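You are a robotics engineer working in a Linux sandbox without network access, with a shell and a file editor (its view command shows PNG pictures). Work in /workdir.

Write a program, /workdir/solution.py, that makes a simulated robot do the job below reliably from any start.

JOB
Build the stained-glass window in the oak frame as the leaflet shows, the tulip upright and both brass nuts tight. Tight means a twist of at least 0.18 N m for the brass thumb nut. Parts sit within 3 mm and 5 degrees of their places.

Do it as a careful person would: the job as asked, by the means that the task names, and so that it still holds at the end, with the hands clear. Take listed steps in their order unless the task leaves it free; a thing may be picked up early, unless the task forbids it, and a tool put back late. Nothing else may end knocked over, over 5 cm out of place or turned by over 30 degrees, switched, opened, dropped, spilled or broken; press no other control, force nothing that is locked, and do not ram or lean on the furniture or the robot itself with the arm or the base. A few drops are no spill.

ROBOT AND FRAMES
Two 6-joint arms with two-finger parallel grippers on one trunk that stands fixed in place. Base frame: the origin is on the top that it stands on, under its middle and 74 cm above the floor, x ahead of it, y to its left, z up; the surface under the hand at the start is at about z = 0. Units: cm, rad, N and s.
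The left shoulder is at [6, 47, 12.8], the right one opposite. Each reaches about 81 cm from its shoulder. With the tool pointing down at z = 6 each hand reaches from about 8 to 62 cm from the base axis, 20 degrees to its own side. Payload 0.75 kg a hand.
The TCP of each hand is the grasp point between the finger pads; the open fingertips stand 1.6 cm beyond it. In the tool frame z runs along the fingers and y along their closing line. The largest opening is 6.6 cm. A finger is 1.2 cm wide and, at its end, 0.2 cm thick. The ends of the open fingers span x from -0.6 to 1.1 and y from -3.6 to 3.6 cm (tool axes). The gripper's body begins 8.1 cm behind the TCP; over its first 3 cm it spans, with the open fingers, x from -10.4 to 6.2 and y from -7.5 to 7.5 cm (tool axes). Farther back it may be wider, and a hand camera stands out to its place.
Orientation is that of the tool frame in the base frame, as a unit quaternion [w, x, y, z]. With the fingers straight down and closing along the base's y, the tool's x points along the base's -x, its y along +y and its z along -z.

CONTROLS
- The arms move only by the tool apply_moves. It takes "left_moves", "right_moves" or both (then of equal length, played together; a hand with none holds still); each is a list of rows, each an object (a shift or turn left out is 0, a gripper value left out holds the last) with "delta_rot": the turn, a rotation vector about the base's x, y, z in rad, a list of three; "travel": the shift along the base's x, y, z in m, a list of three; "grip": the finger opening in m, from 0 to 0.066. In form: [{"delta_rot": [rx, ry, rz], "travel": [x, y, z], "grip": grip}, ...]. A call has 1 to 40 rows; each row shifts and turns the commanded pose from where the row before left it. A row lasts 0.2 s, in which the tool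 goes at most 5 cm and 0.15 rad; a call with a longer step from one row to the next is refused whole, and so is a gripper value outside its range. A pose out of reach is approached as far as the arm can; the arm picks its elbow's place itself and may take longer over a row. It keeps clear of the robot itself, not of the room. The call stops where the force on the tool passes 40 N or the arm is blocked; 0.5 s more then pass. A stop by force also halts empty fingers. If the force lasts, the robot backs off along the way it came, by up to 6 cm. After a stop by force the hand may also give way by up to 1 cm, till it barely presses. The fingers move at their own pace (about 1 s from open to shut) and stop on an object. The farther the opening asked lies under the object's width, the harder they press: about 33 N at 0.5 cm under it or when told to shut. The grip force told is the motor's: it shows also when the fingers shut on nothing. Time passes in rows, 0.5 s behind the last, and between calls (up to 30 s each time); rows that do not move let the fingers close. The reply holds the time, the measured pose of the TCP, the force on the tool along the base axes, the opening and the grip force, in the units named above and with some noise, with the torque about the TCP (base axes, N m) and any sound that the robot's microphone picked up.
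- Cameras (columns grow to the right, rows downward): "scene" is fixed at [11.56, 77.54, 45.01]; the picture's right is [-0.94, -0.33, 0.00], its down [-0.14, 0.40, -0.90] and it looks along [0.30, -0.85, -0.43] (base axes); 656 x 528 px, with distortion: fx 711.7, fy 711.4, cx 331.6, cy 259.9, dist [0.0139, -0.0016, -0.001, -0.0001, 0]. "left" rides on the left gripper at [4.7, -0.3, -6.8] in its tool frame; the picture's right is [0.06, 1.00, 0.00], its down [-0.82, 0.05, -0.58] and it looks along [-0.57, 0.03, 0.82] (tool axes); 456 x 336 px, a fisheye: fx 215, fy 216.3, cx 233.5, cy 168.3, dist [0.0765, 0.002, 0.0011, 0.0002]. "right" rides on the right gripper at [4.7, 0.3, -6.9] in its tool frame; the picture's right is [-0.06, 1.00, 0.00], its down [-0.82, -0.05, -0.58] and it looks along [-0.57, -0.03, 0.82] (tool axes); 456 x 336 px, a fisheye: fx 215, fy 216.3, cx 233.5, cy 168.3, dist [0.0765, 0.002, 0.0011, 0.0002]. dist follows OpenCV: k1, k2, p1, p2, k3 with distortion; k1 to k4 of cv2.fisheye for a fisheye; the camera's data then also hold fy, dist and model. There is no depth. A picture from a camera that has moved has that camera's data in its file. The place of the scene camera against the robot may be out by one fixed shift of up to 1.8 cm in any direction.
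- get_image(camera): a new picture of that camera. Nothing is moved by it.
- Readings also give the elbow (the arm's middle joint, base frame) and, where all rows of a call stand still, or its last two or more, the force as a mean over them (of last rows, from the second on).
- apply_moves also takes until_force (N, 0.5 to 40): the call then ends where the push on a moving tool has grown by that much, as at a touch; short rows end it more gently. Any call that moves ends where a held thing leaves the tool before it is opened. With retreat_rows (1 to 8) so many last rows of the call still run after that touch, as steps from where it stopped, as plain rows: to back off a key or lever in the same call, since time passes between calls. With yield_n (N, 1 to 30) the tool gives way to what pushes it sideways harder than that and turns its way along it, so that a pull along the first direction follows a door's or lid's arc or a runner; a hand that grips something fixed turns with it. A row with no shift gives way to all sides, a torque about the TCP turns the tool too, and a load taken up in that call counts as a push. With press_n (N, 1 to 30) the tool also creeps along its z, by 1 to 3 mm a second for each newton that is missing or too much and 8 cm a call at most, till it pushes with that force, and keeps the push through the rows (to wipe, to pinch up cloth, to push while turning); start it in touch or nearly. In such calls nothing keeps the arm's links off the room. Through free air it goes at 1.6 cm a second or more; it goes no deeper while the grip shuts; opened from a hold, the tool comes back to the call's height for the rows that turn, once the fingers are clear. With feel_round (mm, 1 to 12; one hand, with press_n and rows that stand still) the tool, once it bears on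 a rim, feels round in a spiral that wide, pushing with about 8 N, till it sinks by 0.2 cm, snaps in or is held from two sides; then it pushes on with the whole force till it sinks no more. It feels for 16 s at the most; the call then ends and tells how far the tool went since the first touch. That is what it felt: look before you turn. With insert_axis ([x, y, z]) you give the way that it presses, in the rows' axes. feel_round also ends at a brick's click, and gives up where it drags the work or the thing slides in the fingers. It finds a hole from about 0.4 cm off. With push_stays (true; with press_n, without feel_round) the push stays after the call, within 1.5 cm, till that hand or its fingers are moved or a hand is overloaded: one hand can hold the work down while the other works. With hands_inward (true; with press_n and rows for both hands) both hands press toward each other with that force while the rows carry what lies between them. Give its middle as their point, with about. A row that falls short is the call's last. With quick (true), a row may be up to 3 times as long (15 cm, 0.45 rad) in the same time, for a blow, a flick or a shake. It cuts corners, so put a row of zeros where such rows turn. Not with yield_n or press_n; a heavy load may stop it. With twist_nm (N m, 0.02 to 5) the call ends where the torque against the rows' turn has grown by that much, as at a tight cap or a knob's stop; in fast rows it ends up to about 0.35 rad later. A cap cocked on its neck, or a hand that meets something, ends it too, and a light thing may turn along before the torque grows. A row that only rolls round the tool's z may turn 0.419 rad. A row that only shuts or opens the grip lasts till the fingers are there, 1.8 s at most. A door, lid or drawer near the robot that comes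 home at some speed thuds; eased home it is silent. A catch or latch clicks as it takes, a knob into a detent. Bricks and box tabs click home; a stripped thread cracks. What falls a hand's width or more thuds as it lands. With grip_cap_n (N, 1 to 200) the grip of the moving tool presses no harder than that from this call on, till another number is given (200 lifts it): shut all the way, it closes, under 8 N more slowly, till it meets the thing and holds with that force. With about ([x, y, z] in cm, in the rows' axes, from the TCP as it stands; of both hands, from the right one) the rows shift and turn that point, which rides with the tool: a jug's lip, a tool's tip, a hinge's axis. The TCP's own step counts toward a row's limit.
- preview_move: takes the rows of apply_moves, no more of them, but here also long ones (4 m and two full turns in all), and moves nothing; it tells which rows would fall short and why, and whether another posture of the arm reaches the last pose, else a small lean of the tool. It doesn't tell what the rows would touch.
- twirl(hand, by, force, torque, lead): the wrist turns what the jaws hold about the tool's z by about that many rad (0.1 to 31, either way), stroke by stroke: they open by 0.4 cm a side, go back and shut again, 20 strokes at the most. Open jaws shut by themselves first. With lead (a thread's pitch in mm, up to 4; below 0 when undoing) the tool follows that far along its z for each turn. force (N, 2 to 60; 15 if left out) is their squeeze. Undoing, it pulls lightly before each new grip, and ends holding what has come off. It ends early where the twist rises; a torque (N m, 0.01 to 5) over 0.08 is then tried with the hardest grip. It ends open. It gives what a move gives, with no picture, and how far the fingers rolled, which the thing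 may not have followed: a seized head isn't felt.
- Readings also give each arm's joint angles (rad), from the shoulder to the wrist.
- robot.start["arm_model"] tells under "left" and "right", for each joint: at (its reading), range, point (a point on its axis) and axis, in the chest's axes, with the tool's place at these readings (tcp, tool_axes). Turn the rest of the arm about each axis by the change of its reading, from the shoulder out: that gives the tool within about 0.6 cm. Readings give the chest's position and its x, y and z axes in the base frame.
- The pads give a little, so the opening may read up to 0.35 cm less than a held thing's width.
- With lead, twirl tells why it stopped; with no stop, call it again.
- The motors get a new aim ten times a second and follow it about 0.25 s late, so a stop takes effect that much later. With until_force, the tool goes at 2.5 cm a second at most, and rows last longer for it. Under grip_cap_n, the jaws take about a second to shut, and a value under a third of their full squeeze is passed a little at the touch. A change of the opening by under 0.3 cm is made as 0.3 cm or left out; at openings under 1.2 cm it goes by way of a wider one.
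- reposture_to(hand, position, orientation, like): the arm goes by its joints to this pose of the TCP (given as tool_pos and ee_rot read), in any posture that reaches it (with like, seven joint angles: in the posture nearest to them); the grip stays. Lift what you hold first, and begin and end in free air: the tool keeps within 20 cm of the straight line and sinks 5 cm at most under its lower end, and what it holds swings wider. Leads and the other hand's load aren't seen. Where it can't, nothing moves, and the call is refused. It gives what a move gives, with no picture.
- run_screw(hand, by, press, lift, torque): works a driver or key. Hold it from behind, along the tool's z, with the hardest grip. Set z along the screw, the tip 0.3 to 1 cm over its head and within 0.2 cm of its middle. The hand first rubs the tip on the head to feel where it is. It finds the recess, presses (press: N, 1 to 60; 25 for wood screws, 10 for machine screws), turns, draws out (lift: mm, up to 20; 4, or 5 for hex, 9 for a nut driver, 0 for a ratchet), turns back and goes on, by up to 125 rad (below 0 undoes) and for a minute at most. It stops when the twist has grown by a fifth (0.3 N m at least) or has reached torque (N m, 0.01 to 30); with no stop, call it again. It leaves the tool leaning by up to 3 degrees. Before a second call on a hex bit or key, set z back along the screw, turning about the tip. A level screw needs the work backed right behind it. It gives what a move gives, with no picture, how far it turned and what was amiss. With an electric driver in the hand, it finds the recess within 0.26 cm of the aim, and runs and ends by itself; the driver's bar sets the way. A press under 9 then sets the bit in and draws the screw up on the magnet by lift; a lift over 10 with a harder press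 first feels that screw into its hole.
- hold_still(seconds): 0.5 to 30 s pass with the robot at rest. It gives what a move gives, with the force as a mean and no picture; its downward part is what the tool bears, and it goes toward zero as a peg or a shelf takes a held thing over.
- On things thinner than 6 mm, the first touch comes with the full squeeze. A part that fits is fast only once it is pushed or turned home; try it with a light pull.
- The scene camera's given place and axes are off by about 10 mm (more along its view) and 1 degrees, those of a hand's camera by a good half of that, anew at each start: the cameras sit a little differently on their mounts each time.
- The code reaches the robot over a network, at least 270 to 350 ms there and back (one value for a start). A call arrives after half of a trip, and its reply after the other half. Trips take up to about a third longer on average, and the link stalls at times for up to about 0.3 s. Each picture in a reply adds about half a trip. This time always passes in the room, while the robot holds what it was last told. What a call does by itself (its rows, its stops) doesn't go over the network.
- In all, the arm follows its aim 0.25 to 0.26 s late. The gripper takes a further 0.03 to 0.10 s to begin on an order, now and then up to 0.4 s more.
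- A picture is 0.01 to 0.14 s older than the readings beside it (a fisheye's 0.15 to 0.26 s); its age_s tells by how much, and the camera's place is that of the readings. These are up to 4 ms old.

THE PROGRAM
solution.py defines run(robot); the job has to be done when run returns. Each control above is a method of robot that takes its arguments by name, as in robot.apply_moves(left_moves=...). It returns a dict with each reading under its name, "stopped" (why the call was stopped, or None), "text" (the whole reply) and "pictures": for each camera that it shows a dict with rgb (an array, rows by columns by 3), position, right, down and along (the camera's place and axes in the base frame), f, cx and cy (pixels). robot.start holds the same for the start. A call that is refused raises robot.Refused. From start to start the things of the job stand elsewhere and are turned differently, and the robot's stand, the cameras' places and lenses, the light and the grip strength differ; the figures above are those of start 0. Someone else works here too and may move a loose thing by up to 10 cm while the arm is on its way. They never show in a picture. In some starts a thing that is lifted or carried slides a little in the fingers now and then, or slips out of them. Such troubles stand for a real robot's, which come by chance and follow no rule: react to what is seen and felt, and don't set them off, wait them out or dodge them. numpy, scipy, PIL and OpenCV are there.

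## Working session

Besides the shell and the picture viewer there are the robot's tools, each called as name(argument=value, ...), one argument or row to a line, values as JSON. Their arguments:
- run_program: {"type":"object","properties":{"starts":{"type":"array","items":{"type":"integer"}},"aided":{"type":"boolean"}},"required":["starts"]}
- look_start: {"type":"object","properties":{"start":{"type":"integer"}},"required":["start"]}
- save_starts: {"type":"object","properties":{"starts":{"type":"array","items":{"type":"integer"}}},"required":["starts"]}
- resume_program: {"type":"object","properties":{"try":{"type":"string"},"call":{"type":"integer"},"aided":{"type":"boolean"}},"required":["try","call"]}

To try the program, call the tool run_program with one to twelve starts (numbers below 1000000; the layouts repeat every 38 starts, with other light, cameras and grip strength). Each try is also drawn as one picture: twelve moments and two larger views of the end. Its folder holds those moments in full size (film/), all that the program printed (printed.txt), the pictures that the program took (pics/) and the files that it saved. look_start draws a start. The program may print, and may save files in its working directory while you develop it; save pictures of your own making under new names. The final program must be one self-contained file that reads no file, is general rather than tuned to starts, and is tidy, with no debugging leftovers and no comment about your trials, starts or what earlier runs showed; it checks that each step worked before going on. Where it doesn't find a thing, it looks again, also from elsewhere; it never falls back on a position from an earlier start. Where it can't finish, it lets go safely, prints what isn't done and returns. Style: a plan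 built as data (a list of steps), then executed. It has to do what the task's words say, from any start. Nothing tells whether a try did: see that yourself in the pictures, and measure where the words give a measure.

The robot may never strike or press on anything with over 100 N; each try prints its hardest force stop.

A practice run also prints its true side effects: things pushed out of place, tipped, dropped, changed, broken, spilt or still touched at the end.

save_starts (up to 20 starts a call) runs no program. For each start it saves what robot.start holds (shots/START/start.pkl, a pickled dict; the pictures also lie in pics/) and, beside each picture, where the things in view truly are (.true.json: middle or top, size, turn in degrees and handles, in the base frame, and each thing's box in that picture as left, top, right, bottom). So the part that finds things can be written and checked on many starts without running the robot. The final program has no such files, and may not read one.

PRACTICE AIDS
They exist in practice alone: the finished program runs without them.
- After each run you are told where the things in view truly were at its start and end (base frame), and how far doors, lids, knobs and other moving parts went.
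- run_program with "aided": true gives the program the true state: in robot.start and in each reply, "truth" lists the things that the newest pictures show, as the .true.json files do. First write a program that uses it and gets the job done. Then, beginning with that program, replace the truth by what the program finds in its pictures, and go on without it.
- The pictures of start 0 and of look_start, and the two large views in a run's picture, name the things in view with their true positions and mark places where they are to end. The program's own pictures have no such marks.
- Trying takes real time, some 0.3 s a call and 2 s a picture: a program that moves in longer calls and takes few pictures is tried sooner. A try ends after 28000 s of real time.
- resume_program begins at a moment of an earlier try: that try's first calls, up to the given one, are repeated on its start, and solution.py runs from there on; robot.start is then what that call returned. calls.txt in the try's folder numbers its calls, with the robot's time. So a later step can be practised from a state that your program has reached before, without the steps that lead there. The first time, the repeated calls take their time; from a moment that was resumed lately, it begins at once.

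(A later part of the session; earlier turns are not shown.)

```bash
cd /workdir && cat src/90_run.py src/80_shift.py
```

```text
# ---------------------------------------------------------------- the plan

# A step names what is done with which part, and the part's place in the frame.
Step = namedtuple('Step', 'action part place')
COLUMN, STRIP_LEVEL = 2 * SOCKET_U, BASE_TOP + PANE_HEIGHT + HEART / 2
PLAN = [
    Step('stand', 'long strip', shift(-SOCKET_U, 0, SOCKET_FLOOR)),
    Step('stand', 'long strip', shift(SOCKET_U, 0, SOCKET_FLOOR)),
    Step('slide', 'blue pane', shift(-COLUMN, 0, BASE_TOP)),
    Step('slide', 'leaf pane', shift(0, 0, BASE_TOP)),
    Step('slide', 'blue pane', shift(COLUMN, 0, BASE_TOP)),
    Step('slide', 'short strip', shift(-COLUMN, 0, STRIP_LEVEL)),
    Step('slide', 'short strip', shift(0, 0, STRIP_LEVEL)),
    Step('slide', 'short strip', shift(COLUMN, 0, STRIP_LEVEL)),
    Step('slide', 'amber pane', shift(-COLUMN, 0, STRIP_LEVEL + HEART / 2)),
    Step('slide', 'tulip pane', shift(0, 0, STRIP_LEVEL + HEART / 2)),
    Step('slide', 'amber pane', shift(COLUMN, 0, STRIP_LEVEL + HEART / 2)),
    Step('cap', 'top rail', shift(0, 0, POST_TOP)),
    Step('screw', 'brass nut', shift(-STUD_U, 0, POST_TOP + RAIL_HEIGHT)),
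    Step('screw', 'brass nut', shift(STUD_U, 0, POST_TOP + RAIL_HEIGHT)),
]
ATTEMPTS = 10


class Builder:
    """Carries out the steps of the plan."""

    def __init__(self, robot):
        self.robot, self.world = robot, World(robot.start)
        self.driver = Driver(robot, self.world)
        self.eyes = Eyes(robot, self.world, self.driver)
        self.planner = Planner(self.world)
        self.hands = Hands(self.world, self.driver, self.eyes)
        self.survey = Survey(self.world, self.driver, self.eyes)
        self.frame = self.survey.frame
        self.fitting = Fitting(self.world, self.driver, self.eyes, self.planner, self.hands, self.frame)
        self.shifter = Shifter(self.world, self.driver, self.planner, self.hands, self.survey, self.fitting)

    def parts_for(self, step):
        """The parts that can serve for a step; the one in a hand or in the frame, if there is one, comes alone."""
        parts = [thing for thing in self.world.things if thing.name == step.part and not thing.built]
        for thing in [self.frame] + parts:
            if thing.missing:
                self.survey.search(thing)
        if not any(part.known() for part in parts):
            self.survey.search(parts[0])
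        begun = [part for part in parts if part.parent is self.frame or isinstance(part.parent, Arm)]
        return begun or [part for part in parts if part.known()]

    def fetch(self, step, parts):
        """Brings one of the parts into a hand that can seat it, by way of the other hand or the table if need be."""
        seat, part = self.fitting.seat(step), parts[0]
        outlook = self.planner.outlook(part, seat)
        for _ in range(8):
            if not isinstance(part.parent, Arm):
                part, pick = self.planner.choose(parts, outlook)
                if pick is None:
                    for thing in parts:
                        thing.missing = True
                    raise Trouble(f'no hand can bring the {step.part} to its place')
                self.hands.take(part, pick)
            arm, held, parts = part.parent, self.hands.held_grip(part.parent), [part]
            own = self.planner.placings(part, seat, arm, [held])[0][0]
            pick, meeting = self.planner.takeover(part, arm, held, outlook, own)
            place = self.planner.stopover(part, arm, held, outlook, pick.cost if pick else own)
            if place is not None:
                self.hands.put_down(arm, place)
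            elif pick:
                self.hands.hand_over(part, pick, meeting)
            else:
                return part
        raise Trouble(f'the {step.part} does not come into a hand that can seat it')

    def attempt(self, step):
        parts = self.parts_for(step)
        part = parts[0]
        self.shifter.ensure_reach(PLAN[len(self.fitting.built()):])
        on_stud = step.action == 'screw' and part.parent is self.frame
        if not on_stud:
            part = self.fetch(step, parts)
            self.fitting.insert(step, part)
        if step.action == 'screw':
            self.fitting.screw(step, part)
        part.built = True

    def carry_out(self, step):
        for remaining in reversed(range(ATTEMPTS)):
            try:
                return self.attempt(step)
            except Trouble as trouble:
                if not remaining:
                    raise
                print(f'Trying again, as {trouble}.')

    def clear_hands(self):
        """Lays down whatever is still held, and takes the arms out of the way."""
        for arm in self.world.arms:
            for place in self.planner.resting_places(arm.load, arm, self.hands.held_grip(arm))[:3] if arm.load else ():
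                with contextlib.suppress(Trouble):
                    if arm.load:
                        self.hands.put_down(arm, place)
        for arm in self.world.arms:
            with contextlib.suppress(Trouble):
                self.driver.park(arm)


def run(robot):
    builder, done = Builder(robot), 0
    try:
        builder.survey.run(robot.start)
        for step in PLAN:
            builder.carry_out(step)
            done += 1
        print('The window is built and both nuts are tight.')
    except Trouble as trouble:
        print(f'Stopped, as {trouble}. Not done: ' + ', '.join(f'{step.action} the {step.part}' for step in PLAN[done:]))
    finally:
        builder.clear_hands()


# ---------------------------------------------------------------- bringing the frame within reach

SLIDE = 3.8


class Shifter:
    """Slides the frame a little, if the hands cannot get at all its places where it stands."""

    def __init__(self, world, driver, planner, hands, survey, fitting):
        self.world, self.driver, self.planner, self.hands = world, driver, planner, hands
        self.survey, self.fitting, self.frame = survey, fitting, survey.frame
        self.checked, self.goal = np.zeros(2), None

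    def hardships(self, steps, place):
        """What each of the steps costs at the least, with the frame at that place."""
        before, costs = self.world.save(), []
        self.frame.place = place
        for step in steps:
            part = next(thing for thing in self.world.things if thing.name == step.part and not thing.built)
            costs.append(min(cost for arm in self.world.arms
                             for cost, _, _ in self.planner.placings(part, self.fitting.seat(step), arm, part.kind.grips)))
            if step.action == 'stand':
                part.parent, part.place, part.built = self.frame, step.place, True
        self.world.restore(before)
        return np.array(costs)

    def best_drag(self, goal):
        """The pick of a post that is still off its goal, and the frame's pose once it is drawn there; or None."""
        place, obstacles, best = self.frame.world(), self.planner.surroundings(self.frame), (np.inf, None)
        for pick in (pick for arm in self.world.arms for pick in self.planner.picks(self.frame, place, arm)):
            post = np.sign(pick.tool[0, 3]) * POST_U * X
            way, along = carry(goal, post) - carry(place, post), post[0] * (carry(goal, post) - carry(place, -post))
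            end = shift(*carry(goal, post)) @ turn(Z, np.arctan2(along[1], along[0])) @ shift(*-post)
            if norm(way) > 0.9 and pick.cost < best[0]:
                cost = pick.cost + path_costs(pick.arm, (end @ pick.tool)[None, None], obstacles, pick.opening, 0.03).max()
                best = min(best, (cost, (pick, end)), key=lambda entry: entry[0])
        return best[1]

    def drag(self, pick, end):
        """Takes a post low down and draws it over the table; the frame's other end trails."""
        arm = pick.arm
        self.driver.park(arm.other)
        try:
            self.hands.reach(self.frame, pick)
            self.driver.grip(arm, 0.0)
            target = end @ invert(self.frame.world()) @ arm.world()
            self.driver.glide(arm, target, 0.4, touching=True)
            self.world.reset(self.frame, None, shift(*(arm.world() - target)[:2, 3]) @ end, FLAT)
        finally:
            self.frame.missing = True
            self.frame.failed_picks += (arm.world(),)
            self.driver.grip(arm, pick.opening)
            self.hands.back_off(arm)
        self.survey.search(self.frame)

    def better_place(self, steps):
        """The free place nearby at which the steps cost least."""
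        others = self.world.room[1:] + self.world.shapes([self.frame] + self.fitting.built())
        places = np.array([shift(*carry(turn(Z, angle * DEG), SLIDE * X)) @ self.frame.world() for angle in range(0, 360, 30)])
        costs = [np.minimum(self.hardships(steps, place), 60).sum() for place in places]
        return places[np.argmin(costs - 5 * shape_clearance(FRAME.shape, places, others, 3.0))]

    def ensure_reach(self, steps):
        place = self.frame.world()
        if any(arm.load for arm in self.world.arms) or norm(place[:2, 3] - self.checked) < 1:
            return
        if self.goal is None and np.isinf(self.hardships(steps, place)).any():
            self.goal = self.better_place(steps)
        for _ in range(0 if self.goal is None else 4):
            drag = self.best_drag(self.goal)
            if drag is None:
                break
            self.drag(*drag)
        self.checked, self.goal = self.frame.world()[:2, 3].copy(), None
```

```bash
cd /workdir && cat src/10_geometry.py src/20_shapes.py src/35_kinds.py src/40_world.py
```

```text
"""Builds the stained-glass window with two arms and their hand cameras.

Every thing is a model of convex solids whose edges are fitted to the pictures. One Kalman filter
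keeps the things' poses together with the arms' own errors, so that a held part is known against
the frame far better than the readings tell. Units are cm, rad and N; a pose is a 4 x 4 matrix and
a twist is (shift, rotation vector).
"""
import contextlib
import functools
import itertools
from collections import namedtuple

import cv2
import numpy as np
from scipy.linalg import block_diag
from scipy.optimize import linear_sum_assignment
from scipy.spatial import ConvexHull
from scipy.spatial.transform import Rotation

cv2.setNumThreads(1)
RANDOM = np.random.default_rng(1)
DEG = np.pi / 180
X, Y, Z = np.eye(3)


class Trouble(Exception):
    """A step did not work out."""


# ---------------------------------------------------------------- geometry

def pose(axes=np.eye(3), at=(0, 0, 0)):
    result = np.eye(4)
    result[:3, :3], result[:3, 3] = axes, at
    return result


def shift(x=0.0, y=0.0, z=0.0):
    return pose(at=(x, y, z))


def turn(axis, angle):
    return pose(cv2.Rodrigues(np.asarray(axis, float) * angle)[0])


def poses(axes, at):
    """Many poses, from rows of axes and of places."""
    result = np.tile(np.eye(4), (len(at), 1, 1))
    result[:, :3, :3], result[:, :3, 3] = axes, at
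    return result


def invert(a):
    result = a.copy()
    result[..., :3, :3] = a[..., :3, :3].swapaxes(-1, -2)
    result[..., :3, 3:] = -result[..., :3, :3] @ a[..., :3, 3:]
    return result


def carry(a, points):
    """Points moved by a pose; by many poses, a row of points for each."""
    return points @ a[..., :3, :3].swapaxes(-1, -2) + (a[:3, 3] if a.ndim == 2 else a[:, None, :3, 3])


def twisted(twist):
    return pose(turn(twist[3:], 1.0)[:3, :3], twist[:3])


def twist_of(a):
    return np.r_[a[:3, 3], Rotation.from_matrix(a[:3, :3]).as_rotvec()]


def adjoint(a):
    """Maps a twist in the frame `a` to the frame that `a` is given in."""
    result = np.zeros((6, 6))
    result[:3, :3] = result[3:, 3:] = a[:3, :3]
    result[:3, 3:] = np.cross(a[:3, 3], a[:3, :3].T).T
    return result


def blend(a, b, share):
    """The pose at that share of the straight way from a to b."""
    spin = twist_of(b @ invert(a))[3:]
    return pose(turn(spin, share)[:3, :3] @ a[:3, :3], a[:3, 3] + share * (b[:3, 3] - a[:3, 3]))


def norm(vectors):
    return np.sqrt(np.einsum('...i,...i', vectors, vectors))


def unit(vectors):
    vectors = np.asarray(vectors, float)
    return vectors / (norm(vectors)[..., None] + 1e-12)


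def spread(*sigmas):
    """Covariance of a twist from its six deviations, in cm and degrees."""
    return np.diag((np.array(sigmas, float) * [1, 1, 1, DEG, DEG, DEG]) ** 2)


# ---------------------------------------------------------------- shapes

TABLE, OAK, PLY, LEAD, BRASS, BLACK, PAPER, GLASS, STAINED, ANY = range(10)
Solid = namedtuple('Solid', 'corners material face_material round', defaults=(None, False))


def box(xs, ys, zs, material, face_material=None):
    """A box between these bounds; one number stands for plus and minus that."""
    spans = [(-s, s) if np.isscalar(s) else s for s in (xs, ys, zs)]
    return Solid(np.array(list(itertools.product(*spans)), float), material, face_material)


def lathe(rings, material, x=0.0, sides=20):
    """A round solid through rings of (radius, height)."""
    angles = np.arange(sides) * 2 * np.pi / sides
    corners = [(x + r * np.cos(a), r * np.sin(a), z) for r, z in rings for a in angles]
    return Solid(np.array(corners), material, None, True)


def mirrored(solids, axis):
    return solids + [s._replace(corners=s.corners * (1 - 2 * axis)) for s in solids]


class Shape:
    """A union of convex solids, with points along its edges for fitting it and for keeping clear of it."""

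    def __init__(self, solids, step=0.15):
        planes, paint, self.first, edges = [], [], [], []
        for solid in solids:
            hull = ConvexHull(solid.corners)
            own = np.unique(hull.equations.round(6) + 0.0, axis=0)
            self.first.append(len(planes))
            planes += list(own)
            faced = solid.face_material is not None
            paint += [solid.face_material if faced and abs(p[1]) > 0.9 else solid.material for p in own]
            for i, neighbours in enumerate(hull.neighbors):
                for k, j in enumerate(neighbours):
                    sides = hull.equations[[i, j], :3]
                    if i < j and sides[0] @ sides[1] < 0.9999:
                        edges.append((solid.corners[np.delete(hull.simplices[i], k)], sides, solid.round))
        self.solids, self.planes, self.paint = solids, np.array(planes, np.float32), np.array(paint)
        self.corners = np.unique(np.concatenate([s.corners for s in solids]), axis=0)
        self.bounds = np.array([self.corners.min(0), self.corners.max(0)])
        self.middle, self.half = self.bounds.mean(0), np.ptp(self.bounds, axis=0) / 2
        self._sample(edges, step)
        self.rim = np.r_[self.corners, self.points[self.spacing >= 4 * step]]

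    def _sample(self, edges, step):
        rows = []
        for number, ((a, b), sides, is_round) in enumerate(edges):
            count = max(1, round(norm(b - a) / step))
            k = np.arange(count)
            away = np.abs(k - count // 2)
            level = np.where(away == 0, 2 * count, away & -away)
            fixed = np.r_[unit(b - a), sides.ravel(), number, is_round, sides[0] @ sides[1] > 0.85]
            rows.append(np.c_[a + ((k + 0.5) / count)[:, None] * (b - a), np.tile(fixed, (count, 1)), level])
        rows = np.concatenate(rows)
        filled = sum((self.distance(rows[:, :3] + 0.01 * (i * rows[:, 6:9] + j * rows[:, 9:12])) < -1e-4).astype(int)
                     for i, j in ((1, -1), (-1, 1), (1, 1)))
        rows = rows[np.where(rows[:, 13] > 0, filled < 3, filled % 2 == 0) | (rows[:, 14] > 0) & (filled < 3)]
        self.points, self.tangents, self.sides = rows[:, :3], rows[:, 3:6], rows[:, 6:12].reshape(-1, 2, 3)
        self.edge, self.soft, self.spacing = rows[:, 12].astype(int), rows[:, 14] > 0, rows[:, 15] * step

    def rough_distance(self, points):
        return norm(np.maximum(np.abs(points - self.middle) - self.half, 0))

    def distance(self, points):
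        """How far points lie outside it; near an edge somewhat less than that."""
        heights = self.planes[:, :3] @ points.T.astype(np.float32) + self.planes[:, 3:]
        return np.min([part.max(0) for part in np.split(heights, self.first[1:])], 0)

    def gaps(self, points, cap, radii=0.0):
        """For each row of points, or of balls, the least distance from it, up to `cap`."""
        rough = self.rough_distance(points)
        near = rough - radii < cap
        if near.any():
            rough[near] = np.maximum(self.distance(points[near]), np.where(rough[near] > 0, rough[near], -np.inf))
        return np.minimum((rough - radii).min(1), cap)

    def overlap(self, place, others):
        """The share of its edges that lie inside other shapes."""
        points = carry(place, self.rim)
        return sum(np.mean(shape.distance(carry(invert(at), points)) < -0.12) for shape, at in others)

    def cast(self, origin, rays, depth):
        """For the rays that meet it nearer than `depth`: their indices, depths and planes."""
        ends = (self.bounds - origin)[:, None] / np.where(np.abs(rays) < 1e-9, 1e-9, rays)
        near, far = ends.min(0).max(1), ends.max(0).min(1)
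        which = np.flatnonzero((near < far) & (far > 0) & (near < depth))
        if not len(which):
            return which, which, which
        slope = self.planes[:, :3] @ rays[which].T.astype(np.float32)
        slope[slope == 0] = 1e-9
        cut = -(self.planes[:, :3] @ origin + self.planes[:, 3]).astype(np.float32)[:, None] / slope
        inward = np.where(slope < 0, cut, -np.inf)
        enter = np.maximum.reduceat(inward, self.first)
        leave = np.minimum.reduceat(np.where(slope > 0, cut, np.inf), self.first)
        hit = np.where((enter < leave) & (enter > 0), enter, np.inf).min(0)
        met = hit < depth[which]
        return which[met], hit[met], (inward[:, met] == hit[met]).argmax(0)


BASE_TOP, POST_TOP, STUD_TOP = 3.36, 19.28, 21.9
SOCKET_U, SOCKET_FLOOR, POST_U, STUD_U = 3.22, 0.8, 10.3, 10.5
PANE_WIDTH, PANE_HEIGHT, LONG_LENGTH, WEB, HEART = 6.0, 7.6, 18.4, 0.3, 0.6
RAIL_HEIGHT, RAIL_LIP, BOARD_TOP = 1.4, 0.5, 0.8
RACK_PLACES = tuple(itertools.product((-4.3, 4.3), (-8.5, 0.0, 8.5)))
HOLDER_PLACES = ((-5.22, 10.26), (0.7, 10.26))
FINGERTIP, WIDEST = 1.6, 6.6


def frame_solids():
    """The oak frame: x runs along the window, y across it."""
    base, post = (0.53, BASE_TOP), (BASE_TOP, POST_TOP)
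    half = [box((SOCKET_U + 0.63, 13.03), 0.46, base, OAK), box((9.53, 11.43), 1.075, post, OAK),
            *mirrored([box((9.1, 9.53), (0.27, 1.075), post, OAK)], Y),
            lathe([(0.275, POST_TOP), (0.275, STUD_TOP - 0.15), (0.15, STUD_TOP)], BRASS, STUD_U, 12)]
    return [box(13.5, 4.8, (0, base[0]), BLACK), box(SOCKET_U - 0.63, 0.46, base, OAK),
            *mirrored([box(13.03, (0.46, 4.3), base, OAK)], Y), *mirrored(half, X)]


def long_solids():
    """A long strip, from its foot up; the grooves open along x."""
    return [box(WEB / 2, 0.3, (0, LONG_LENGTH), LEAD), *mirrored([box(0.6, (0.3, 0.45), (0, LONG_LENGTH), LEAD)], Y)]


def short_solids():
    """A short strip about its middle, along x; the grooves open along z."""
    return [box(2.51, 0.3, HEART / 2, LEAD), *mirrored([box(2.51, (0.3, 0.45), 0.6, LEAD)], Y),
            *mirrored([box((2.51, 3.0), 0.185, HEART / 2, LEAD)], X)]


def pane_solids():
    return [box(PANE_WIDTH / 2, 0.2, (0, PANE_HEIGHT), GLASS, ANY)]


def rail_solids():
    """The top rail, from the face that rests on the posts."""
    return [box(11.8, 1.2, (0, RAIL_HEIGHT), OAK), *mirrored([box(8.78, (0.57, 1.2), (-RAIL_LIP, 0), OAK)], Y),
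            *mirrored([lathe([(0.373, -0.012), (0.373, RAIL_HEIGHT + 0.012)], BLACK, STUD_U, 12)], X)]


def nut_solids():
    return [lathe([(1.28, 0), (1.28, 1.22)], BRASS), lathe([(0.79, 1.22), (0.4, 1.75)], BRASS, sides=12),
            lathe([(0.4, 1.75), (0.75, 2.05), (0.08, 3.0)], BRASS, sides=12)]


def rack_solids():
    """The pane rack: three slots along x."""
    ribs = [box(7.65, (row + side * 0.25, row + side * 1.03), (BOARD_TOP, 2.0), PLY)
            for _, row in RACK_PLACES[:3] for side in (-1, 1)]
    return [box(8.0, 11.0, (0, BOARD_TOP), PLY)] + ribs


def board_solids():
    """The strip board with the block that holds the long strips."""
    ribs = [box((-6.0, -1.05), (y - 0.19, y + 0.19), (BOARD_TOP, 2.0), PLY) for y in (-10.03, -5.52, -1.01)]
    return [box(8.0, 12.5, (0, BOARD_TOP), PLY), box((-7.52, 2.98), (8.52, 12.0), (BOARD_TOP, 3.8), PLY)] + ribs


def leaflet_solids():
    """The leaflet leans back from its foot at -y."""
    side = ((-9.6, 0), (-9.3, 0), (9.4, 26.5), (9.7, 26.3))
    return [Solid(np.array([(x, y, z) for x in (-21, 21) for y, z in side], float), PAPER)]


def finger_solids(opening):
    """The two fingers in the tool's axes: for each the blade and its root."""
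    tip = [(x, y, 1.53) for x in (-0.145, 0.86) for y in (0.06, 0.23)]
    waist = [(x, y, -2.47) for x in (-1.56, 1.65) for y in (0.44, 2.02)]
    root = [(x, y, z) for x, z, inner in ((-3.1, -6.8, 0.85), (3.1, -6.8, 0.5), (2.9, -3.9, 0.4)) for y in (inner, 2.9)]
    return mirrored([Solid(np.array(part) + Y * opening / 2, BLACK) for part in (tip + waist, waist + root)], Y)


@functools.lru_cache(40)
def finger_shape(opening):
    return Shape(finger_solids(opening))


@functools.lru_cache(40)
def hand_shape(opening):
    """The whole gripper, its body a little too large, for keeping clear."""
    tip = [(x, y, FINGERTIP) for x in (-0.3, 0.97) for y in (0.0, 0.25)]
    waist = [(x, y, -2.5) for x in (-1.9, 1.9) for y in (0.25, 2.1)]
    root = [(x, y, z) for x, z in ((-3.2, -7), (3.2, -7), (3.1, -3.9), (-2.9, -4.4)) for y in (0.35, 3.0)]
    fingers = [Solid(np.array(part) + Y * opening / 2, BLACK) for part in (tip + waist, waist + root)]
    bracket = ((-10.2, -8.6), (-11.5, -11.4), (-7.5, -15.5), (-3.5, -17.5), (-3.5, -12.5), (-7.5, -8.9))
    return Shape(mirrored(fingers, Y) + [
        box(3.4, 7.8, (-10.3, -6.7), BLACK), box((3.4, 6.5), 1.6, (-9.6, -6.4), BLACK),
        box((-4.1, 3.0), 3.5, (-17.5, -10.3), BLACK),
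        Solid(np.array([(x, y, z) for x, z in bracket for y in (-3.3, 3.3)]), BLACK)], 0.5)


# ---------------------------------------------------------------- the things of the job

# A thing rests in one of a few ways. Each gives its pose against the middle of its footprint, the
# footprint's length, width and height, how far the pose may be off that, and how rare it is.
Rest = namedtuple('Rest', 'place footprint doubt rarity', defaults=(0.0,))
# A grip is the tool's pose against the thing, the width between the fingers, how poor the hold is,
# and whether the thing may be seated with it.
Grip = namedtuple('Grip', 'tool width cost places')
# The twins of a kind are the turns that leave its shape as it is.
Kind = namedtuple('Kind', 'name shape material rests twins grips', defaults=((), ()))
TIPPED, FALLEN = 0.02, 0.06
PAD = np.array([0.35, 0.0, 0.9])
FLAT, LOOSE = spread(0.9, 0.9, 0.01, 0.03, 0.03, 3.5), spread(0.6, 0.4, 0.4, 4, 2.5, 2.5)
STAYED, NUDGED = spread(0.01, 0.01, 0, 0, 0, 0.03), spread(0.8, 0.8, 0, 0, 0, 3)
BOTH_WAYS = np.eye(4), turn(Z, np.pi)
LYING = turn(Y, np.pi / 2) @ turn(Z, np.pi / 2)


def grips(closing, along, width, spots, leans, depth=np.inf, places=True):
    """Grips on spots of (x, y, z, cost) that close along one axis and come along another, leaned about the first.

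    The fingertips go no farther along the second axis than `depth`.
    """
    result = []
    for (*spot, cost), lean, y in itertools.product(spots, leans, (closing, -closing)):
        z = carry(turn(closing, lean * DEG), along)
        axes = np.stack([np.cross(y, z), y, z], 1)
        tool = pose(axes, spot - axes @ PAD)
        too_deep = (carry(tool, fingertips(0.0)) @ along).max() - depth
        result.append(Grip(shift(*-along * max(too_deep, 0)) @ tool, width, cost, places))
    return result


def fingertips(*openings):
    """The corners of the fingertips, first those of one finger and then the other's."""
    return np.array([(x, side * opening / 2, FINGERTIP) for side in (-1, 1) for opening in openings for x in (-0.3, 0.97)])


def half_turns(middle):
    return [shift(z=middle) @ turn(axis, np.pi) @ shift(z=-middle) for axis in (0 * X, X, Y, Z)]


FRAME = Kind(
    'oak frame', Shape(frame_solids()), OAK, [Rest(np.eye(4), (26.0, 8.6, BASE_TOP), FLAT)], [np.eye(4)],
    [grip for closing in (X, Y) for x in (-POST_U, POST_U)
     for grip in grips(closing, -Z, 2.3, [(x, 0, 5.2, 0)], (-75, -60, -45, 45, 60, 75), places=False)])
RACK = Kind('pane rack', Shape(rack_solids()), PLY, [Rest(np.eye(4), (16.0, 22.0, BOARD_TOP), FLAT)])
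BOARD = Kind('strip board', Shape(board_solids()), PLY, [Rest(way, (16.0, 25.0, BOARD_TOP), FLAT) for way in BOTH_WAYS])
STANDS = FRAME, RACK, BOARD
LEAFLET = Kind('leaflet', Shape(leaflet_solids(), 0.4), PAPER, [])
RAIL = Kind(
    'top rail', Shape(rail_solids()), OAK,
    [Rest(place, (23.6, 2.4, 1.6), LOOSE, rarity) for place, rarity in [
        (shift(z=RAIL_LIP + 0.1), 0.0), *[(way @ shift(y=0.2, z=0.9) @ turn(X, 22 * DEG), TIPPED) for way in BOTH_WAYS],
        (shift(z=RAIL_HEIGHT) @ turn(X, np.pi), FALLEN),
        *[(way @ shift(y=0.45, z=1.2) @ turn(X, np.pi / 2), FALLEN) for way in BOTH_WAYS]]],
    BOTH_WAYS,
    grips(Y, -Z, 2.4, [(0, 0, 0.8, 0)], range(-40, 41, 10))
    + grips(Y, -Z, 2.4, [(3, 0, 0.8, 1)], range(-30, 41, 10))
    + grips(Y, -Z, 2.4, [(6, 0, 0.8, 3)], range(-30, 61, 10))
    + grips(Y, Z, 2.4, [(0, 0, 0.3, 1), (4, 0, 0.3, 2)], range(-30, 31, 15), places=False)
    + grips(Z, -Y, 1.9, [(0, 0.6, 0.45, 1), (4, 0.6, 0.45, 2)], range(-30, 31, 15), places=False))
NUT = Kind(
    'brass nut', Shape(nut_solids()), BRASS,
    [Rest(np.eye(4), (2.3, 2.3, 1.2), spread(0.4, 0.4, 0.2, 3, 3, 0.1))]
    + [Rest(turn(Z, angle * DEG) @ shift(-0.9, 0, 1.28) @ turn(Y, np.pi / 2), (2.3, 2.3, 1.2),
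            spread(0.5, 0.5, 0.2, 0.1, 5, 20), FALLEN) for angle in range(0, 360, 45)],
    [turn(Z, angle * DEG) for angle in range(0, 360, 15)],
    [grip for lean in range(0, 91, 10) for grip in grips(Y, -Z, 2.56, [(-0.3 * np.sin(lean * DEG), 0, 0.85, 0)], [lean], -0.25)])
SHORT = Kind(
    'short strip', Shape(short_solids()), LEAD,
    [Rest(place, (5.6, 1.1, 0.8), spread(0.4, 0.3, 0.2, 3, 7, 5), rarity)
     for place, rarity in ((shift(z=0.6), 0.0), (shift(z=0.45) @ turn(X, np.pi / 2), 0.03))],
    half_turns(0.0),
    grips(Y, -Z, 0.9, [(0, 0, 0.4, 0), (1.2, 0, 0.4, 1)], range(-50, 51, 10), 0.38)
    + grips(Z, -Y, 1.2, [(0, 0.2, 0, 1), (1.6, 0.2, 0, 0)], range(-45, 46, 15), 0.25, places=False)
    + grips(X, -Z, 6.0, [(0, 0, 0.1, 3)], range(0, 46, 15), 0.38, places=False)
    + grips(X, -Y, 6.0, [(0, 0.1, 0, 3)], range(0, 31, 15), 0.25, places=False))
LONG = Kind(
    'long strip', Shape(long_solids()), LEAD,
    [Rest(shift(z=0.45) @ LYING @ shift(z=-LONG_LENGTH / 2), (LONG_LENGTH, 1.2, 0.8), LOOSE, FALLEN)],
    half_turns(LONG_LENGTH / 2),
    grips(X, -Z, 1.2, [(0, 0, 9.2, 0), (0, 0, 12, 1), (0, 0, 15, 2)], range(50, 91, 10))
    + grips(X, -Z, 1.2, [(0, 0, 17.3, 4)], range(0, 91, 15))
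    + grips(Y, -Z, 0.9, [(0, 0, 17.3, 4)], range(0, 91, 15)))
ENDLESS = Shape([solid._replace(corners=solid.corners * (1, 1, 1.6) - 0.3 * LONG_LENGTH * Z) for solid in long_solids()])
PANE = Kind(
    'pane', Shape(pane_solids()), STAINED,
    [Rest(shift(z=0.2) @ LYING @ shift(z=-PANE_HEIGHT / 2), (PANE_HEIGHT, PANE_WIDTH, 0.4), LOOSE, FALLEN)],
    BOTH_WAYS,
    grips(Y, -Z, 0.4, [(0, 0, 6.8, 0), (1.3, 0, 6.8, 0.5)], range(-50, 51, 10))
    + grips(Y, -Z, 0.4, [(2.0, 0, 3.8, 0), (2.0, 0, 2.2, 0.5), (2.0, 0, 5.5, 0.5)], range(45, 106, 15), places=False)
    + grips(X, -Z, 6.0, [(0, 0, 6.2, 2), (0, 0, 4.5, 2)], range(30, 91, 15), places=False)
    + grips(X, -Z, 6.0, [(0, 0, 3.0, 2)], range(90, 136, 15), places=False))


# ---------------------------------------------------------------- what is known

class Body:
    """Something with a pose against its parent, or against the base, and six places in the filter."""

    def __init__(self, slot, kind=None):
        self.slot, self.kind, self.parent, self.place = slot, kind, None, np.eye(4)
        self.name, self.found, self.built = kind and kind.name, False, False
        self.missing, self.failed_picks = False, ()

    def world(self):
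        return self.parent.world() @ self.place if self.parent else self.place

    def known(self):
        return self.parent.known() if self.parent else self.found

    def middle(self):
        return carry(self.world(), self.kind.shape.middle)

    def slope(self, size):
        """The twist, in the base frame, that each entry of the filter gives it."""
        result = self.parent.slope(size) if self.parent else np.zeros((6, size))
        result[:, self.slot] += adjoint(self.world())
        return result

    def correct(self, step):
        self.place = self.place @ twisted(step[self.slot])


class Arm(Body):
    """An arm. Its joints are off their readings by fixed amounts; `place` is the rest of the tool's error."""

    OFFSET_DOUBT = np.diag((np.array([0.6, 0.4, 0.4, 2.3, 2.0, 2.3]) * DEG) ** 2)
    REST_DOUBT = spread(0.13, 0.13, 0.13, 0.2, 0.2, 0.2)

    def __init__(self, world, side, start):
        super().__init__(world.allot(self.REST_DOUBT))
        self.side, self.offset_slot, self.offsets = side, world.allot(self.OFFSET_DOUBT), np.zeros(6)
        self.joints = solve_joints(side, tool_reading(side, start))
        self.command, self.opening = self.joints + slackness(side, self.joints)[0][0], start[side + '_grip_width']
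        self.mount = invert(tool_reading(side, start)) @ camera_pose(start['pictures'][side])
        self.camera = Body(world.allot(spread(0.55, 0.55, 0.55, 0.5, 0.5, 0.5)))
        self.camera.parent, self.camera.place = self, self.mount
        self.load = self.grip = self.table = self.other = None
        self.found = True

    def tool_at(self, joints):
        return tool_pose(self.side, joints + self.offsets) @ self.place

    def joints_for(self, tools):
        """The readings at which the tool truly has these poses."""
        return solve_joints(self.side, tools @ invert(self.place)) - self.offsets

    def world(self):
        return self.tool_at(self.joints)

    def slope(self, size):
        result = super().slope(size)
        result[:, self.offset_slot] = joint_twists(link_poses(self.side, self.joints + self.offsets)[0])
        return result

    def correct(self, step):
        super().correct(step)
        self.offsets = self.offsets + step[self.offset_slot]

    def shapes(self, joints=None):
        """Its links and its hand, for the other arm to see and to keep clear of."""
        links = link_poses(self.side, (self.joints if joints is None else joints) + self.offsets)[0]
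        return [(UPPER_SHAPE, links[UPPER]), (FORE_SHAPE, links[FORE]),
                (hand_shape(round(self.opening, 1)), links[TOOL] @ self.place)]


class World:
    """The arms and the things, with one covariance over the errors of them all."""

    def __init__(self, start):
        self.covariance, self.things, self.blanks = np.zeros((0, 0)), [], []
        self.arms = left, right = [Arm(self, side, start) for side in SHOULDERS]
        left.other, right.other = right, left
        self.room = room_shapes() + UNSEEN_THINGS + UNSEEN_LEAFLET

    def parts(self):
        return self.things + self.arms + [arm.camera for arm in self.arms]

    def allot(self, covariance):
        self.covariance = block_diag(self.covariance, covariance)
        return slice(len(self.covariance) - 6, len(self.covariance))

    def add(self, kind, parent=None, place=np.eye(4), covariance=np.zeros((6, 6))):
        thing = Body(self.allot(covariance), kind)
        thing.parent, thing.place = parent, place
        self.things.append(thing)
        return thing

    def reset(self, thing, parent, place, covariance):
        """Sets a pose anew, forgetting what was known of it."""
        thing.parent, thing.place, thing.found, thing.missing = parent, place, True, False
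        self.covariance[thing.slot], self.covariance[:, thing.slot] = 0, 0
        self.loosen(thing, covariance)

    def loosen(self, body, covariance):
        self.covariance[body.slot, body.slot] += covariance

    def slope(self, body, against=None):
        """How the filter's entries move a body against another, as a twist in its own frame."""
        size = len(self.covariance)
        return adjoint(invert(body.world())) @ (body.slope(size) - (against.slope(size) if against else 0))

    def doubt(self, body, against=None):
        slope = self.slope(body, against)
        return slope @ self.covariance @ slope.T

    def attach(self, thing, parent):
        """Gives a thing another parent where it is."""
        change = np.eye(len(self.covariance))
        change[thing.slot] = self.slope(thing, parent)
        self.covariance = change @ self.covariance @ change.T
        thing.place, thing.parent = (invert(parent.world()) if parent else np.eye(4)) @ thing.world(), parent

    def lose(self, thing):
        """Notes that a thing may lie anywhere below where it was."""
        self.attach(thing, None)
        thing.found, thing.missing = False, True

    def relabel(self, thing, twin):
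        """Gives a thing other axes, which leave its shape where it is."""
        change = np.eye(len(self.covariance))
        change[thing.slot, thing.slot] = adjoint(invert(twin))
        thing.place, self.covariance = thing.place @ twin, change @ self.covariance @ change.T

    def arm_moved(self, arm, joints):
        """Takes a new reading; the farther the arm went, the less its last error tells."""
        way = norm(joints - arm.joints)
        kept = np.exp(-way / 6 - (way / 0.8) ** 2)
        arm.joints, arm.place = joints, twisted(kept * twist_of(arm.place))
        self.covariance[arm.slot] *= kept
        self.covariance[:, arm.slot] *= kept
        self.loosen(arm, (1 - kept ** 2) * arm.REST_DOUBT)

    def learn(self, body, camera, seen):
        """Takes in a fit of a body that a camera has seen."""
        relative, total = invert(camera.world()) @ seen.place, np.zeros(len(self.covariance))
        for _ in range(3):
            slope = self.slope(body, camera)
            link = self.covariance @ slope.T
            gain = link @ np.linalg.inv(np.eye(6) + seen.information @ (slope @ link + MODEL_DOUBT))
            miss = twist_of(invert(body.world()) @ camera.world() @ relative) + slope @ total
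            step = gain @ (seen.information @ miss + seen.pull) - total
            total += step
            for part in self.parts():
                part.correct(step)
            if np.abs(step).max() < 0.005:
                break
        self.covariance -= gain @ seen.information @ link.T
        self.covariance = (self.covariance + self.covariance.T) / 2

    def save(self):
        return self.covariance.copy(), [(part, dict(vars(part))) for part in self.parts()]

    def restore(self, state):
        self.covariance = state[0].copy()
        for part, values in state[1]:
            vars(part).update(values)

    def shapes(self, without=()):
        return [(thing.kind.shape, thing.world()) for thing in self.things if thing.known() and thing not in without]

    def obstacles(self, arm):
        return self.room + self.shapes([arm.load]) + arm.other.shapes()
```

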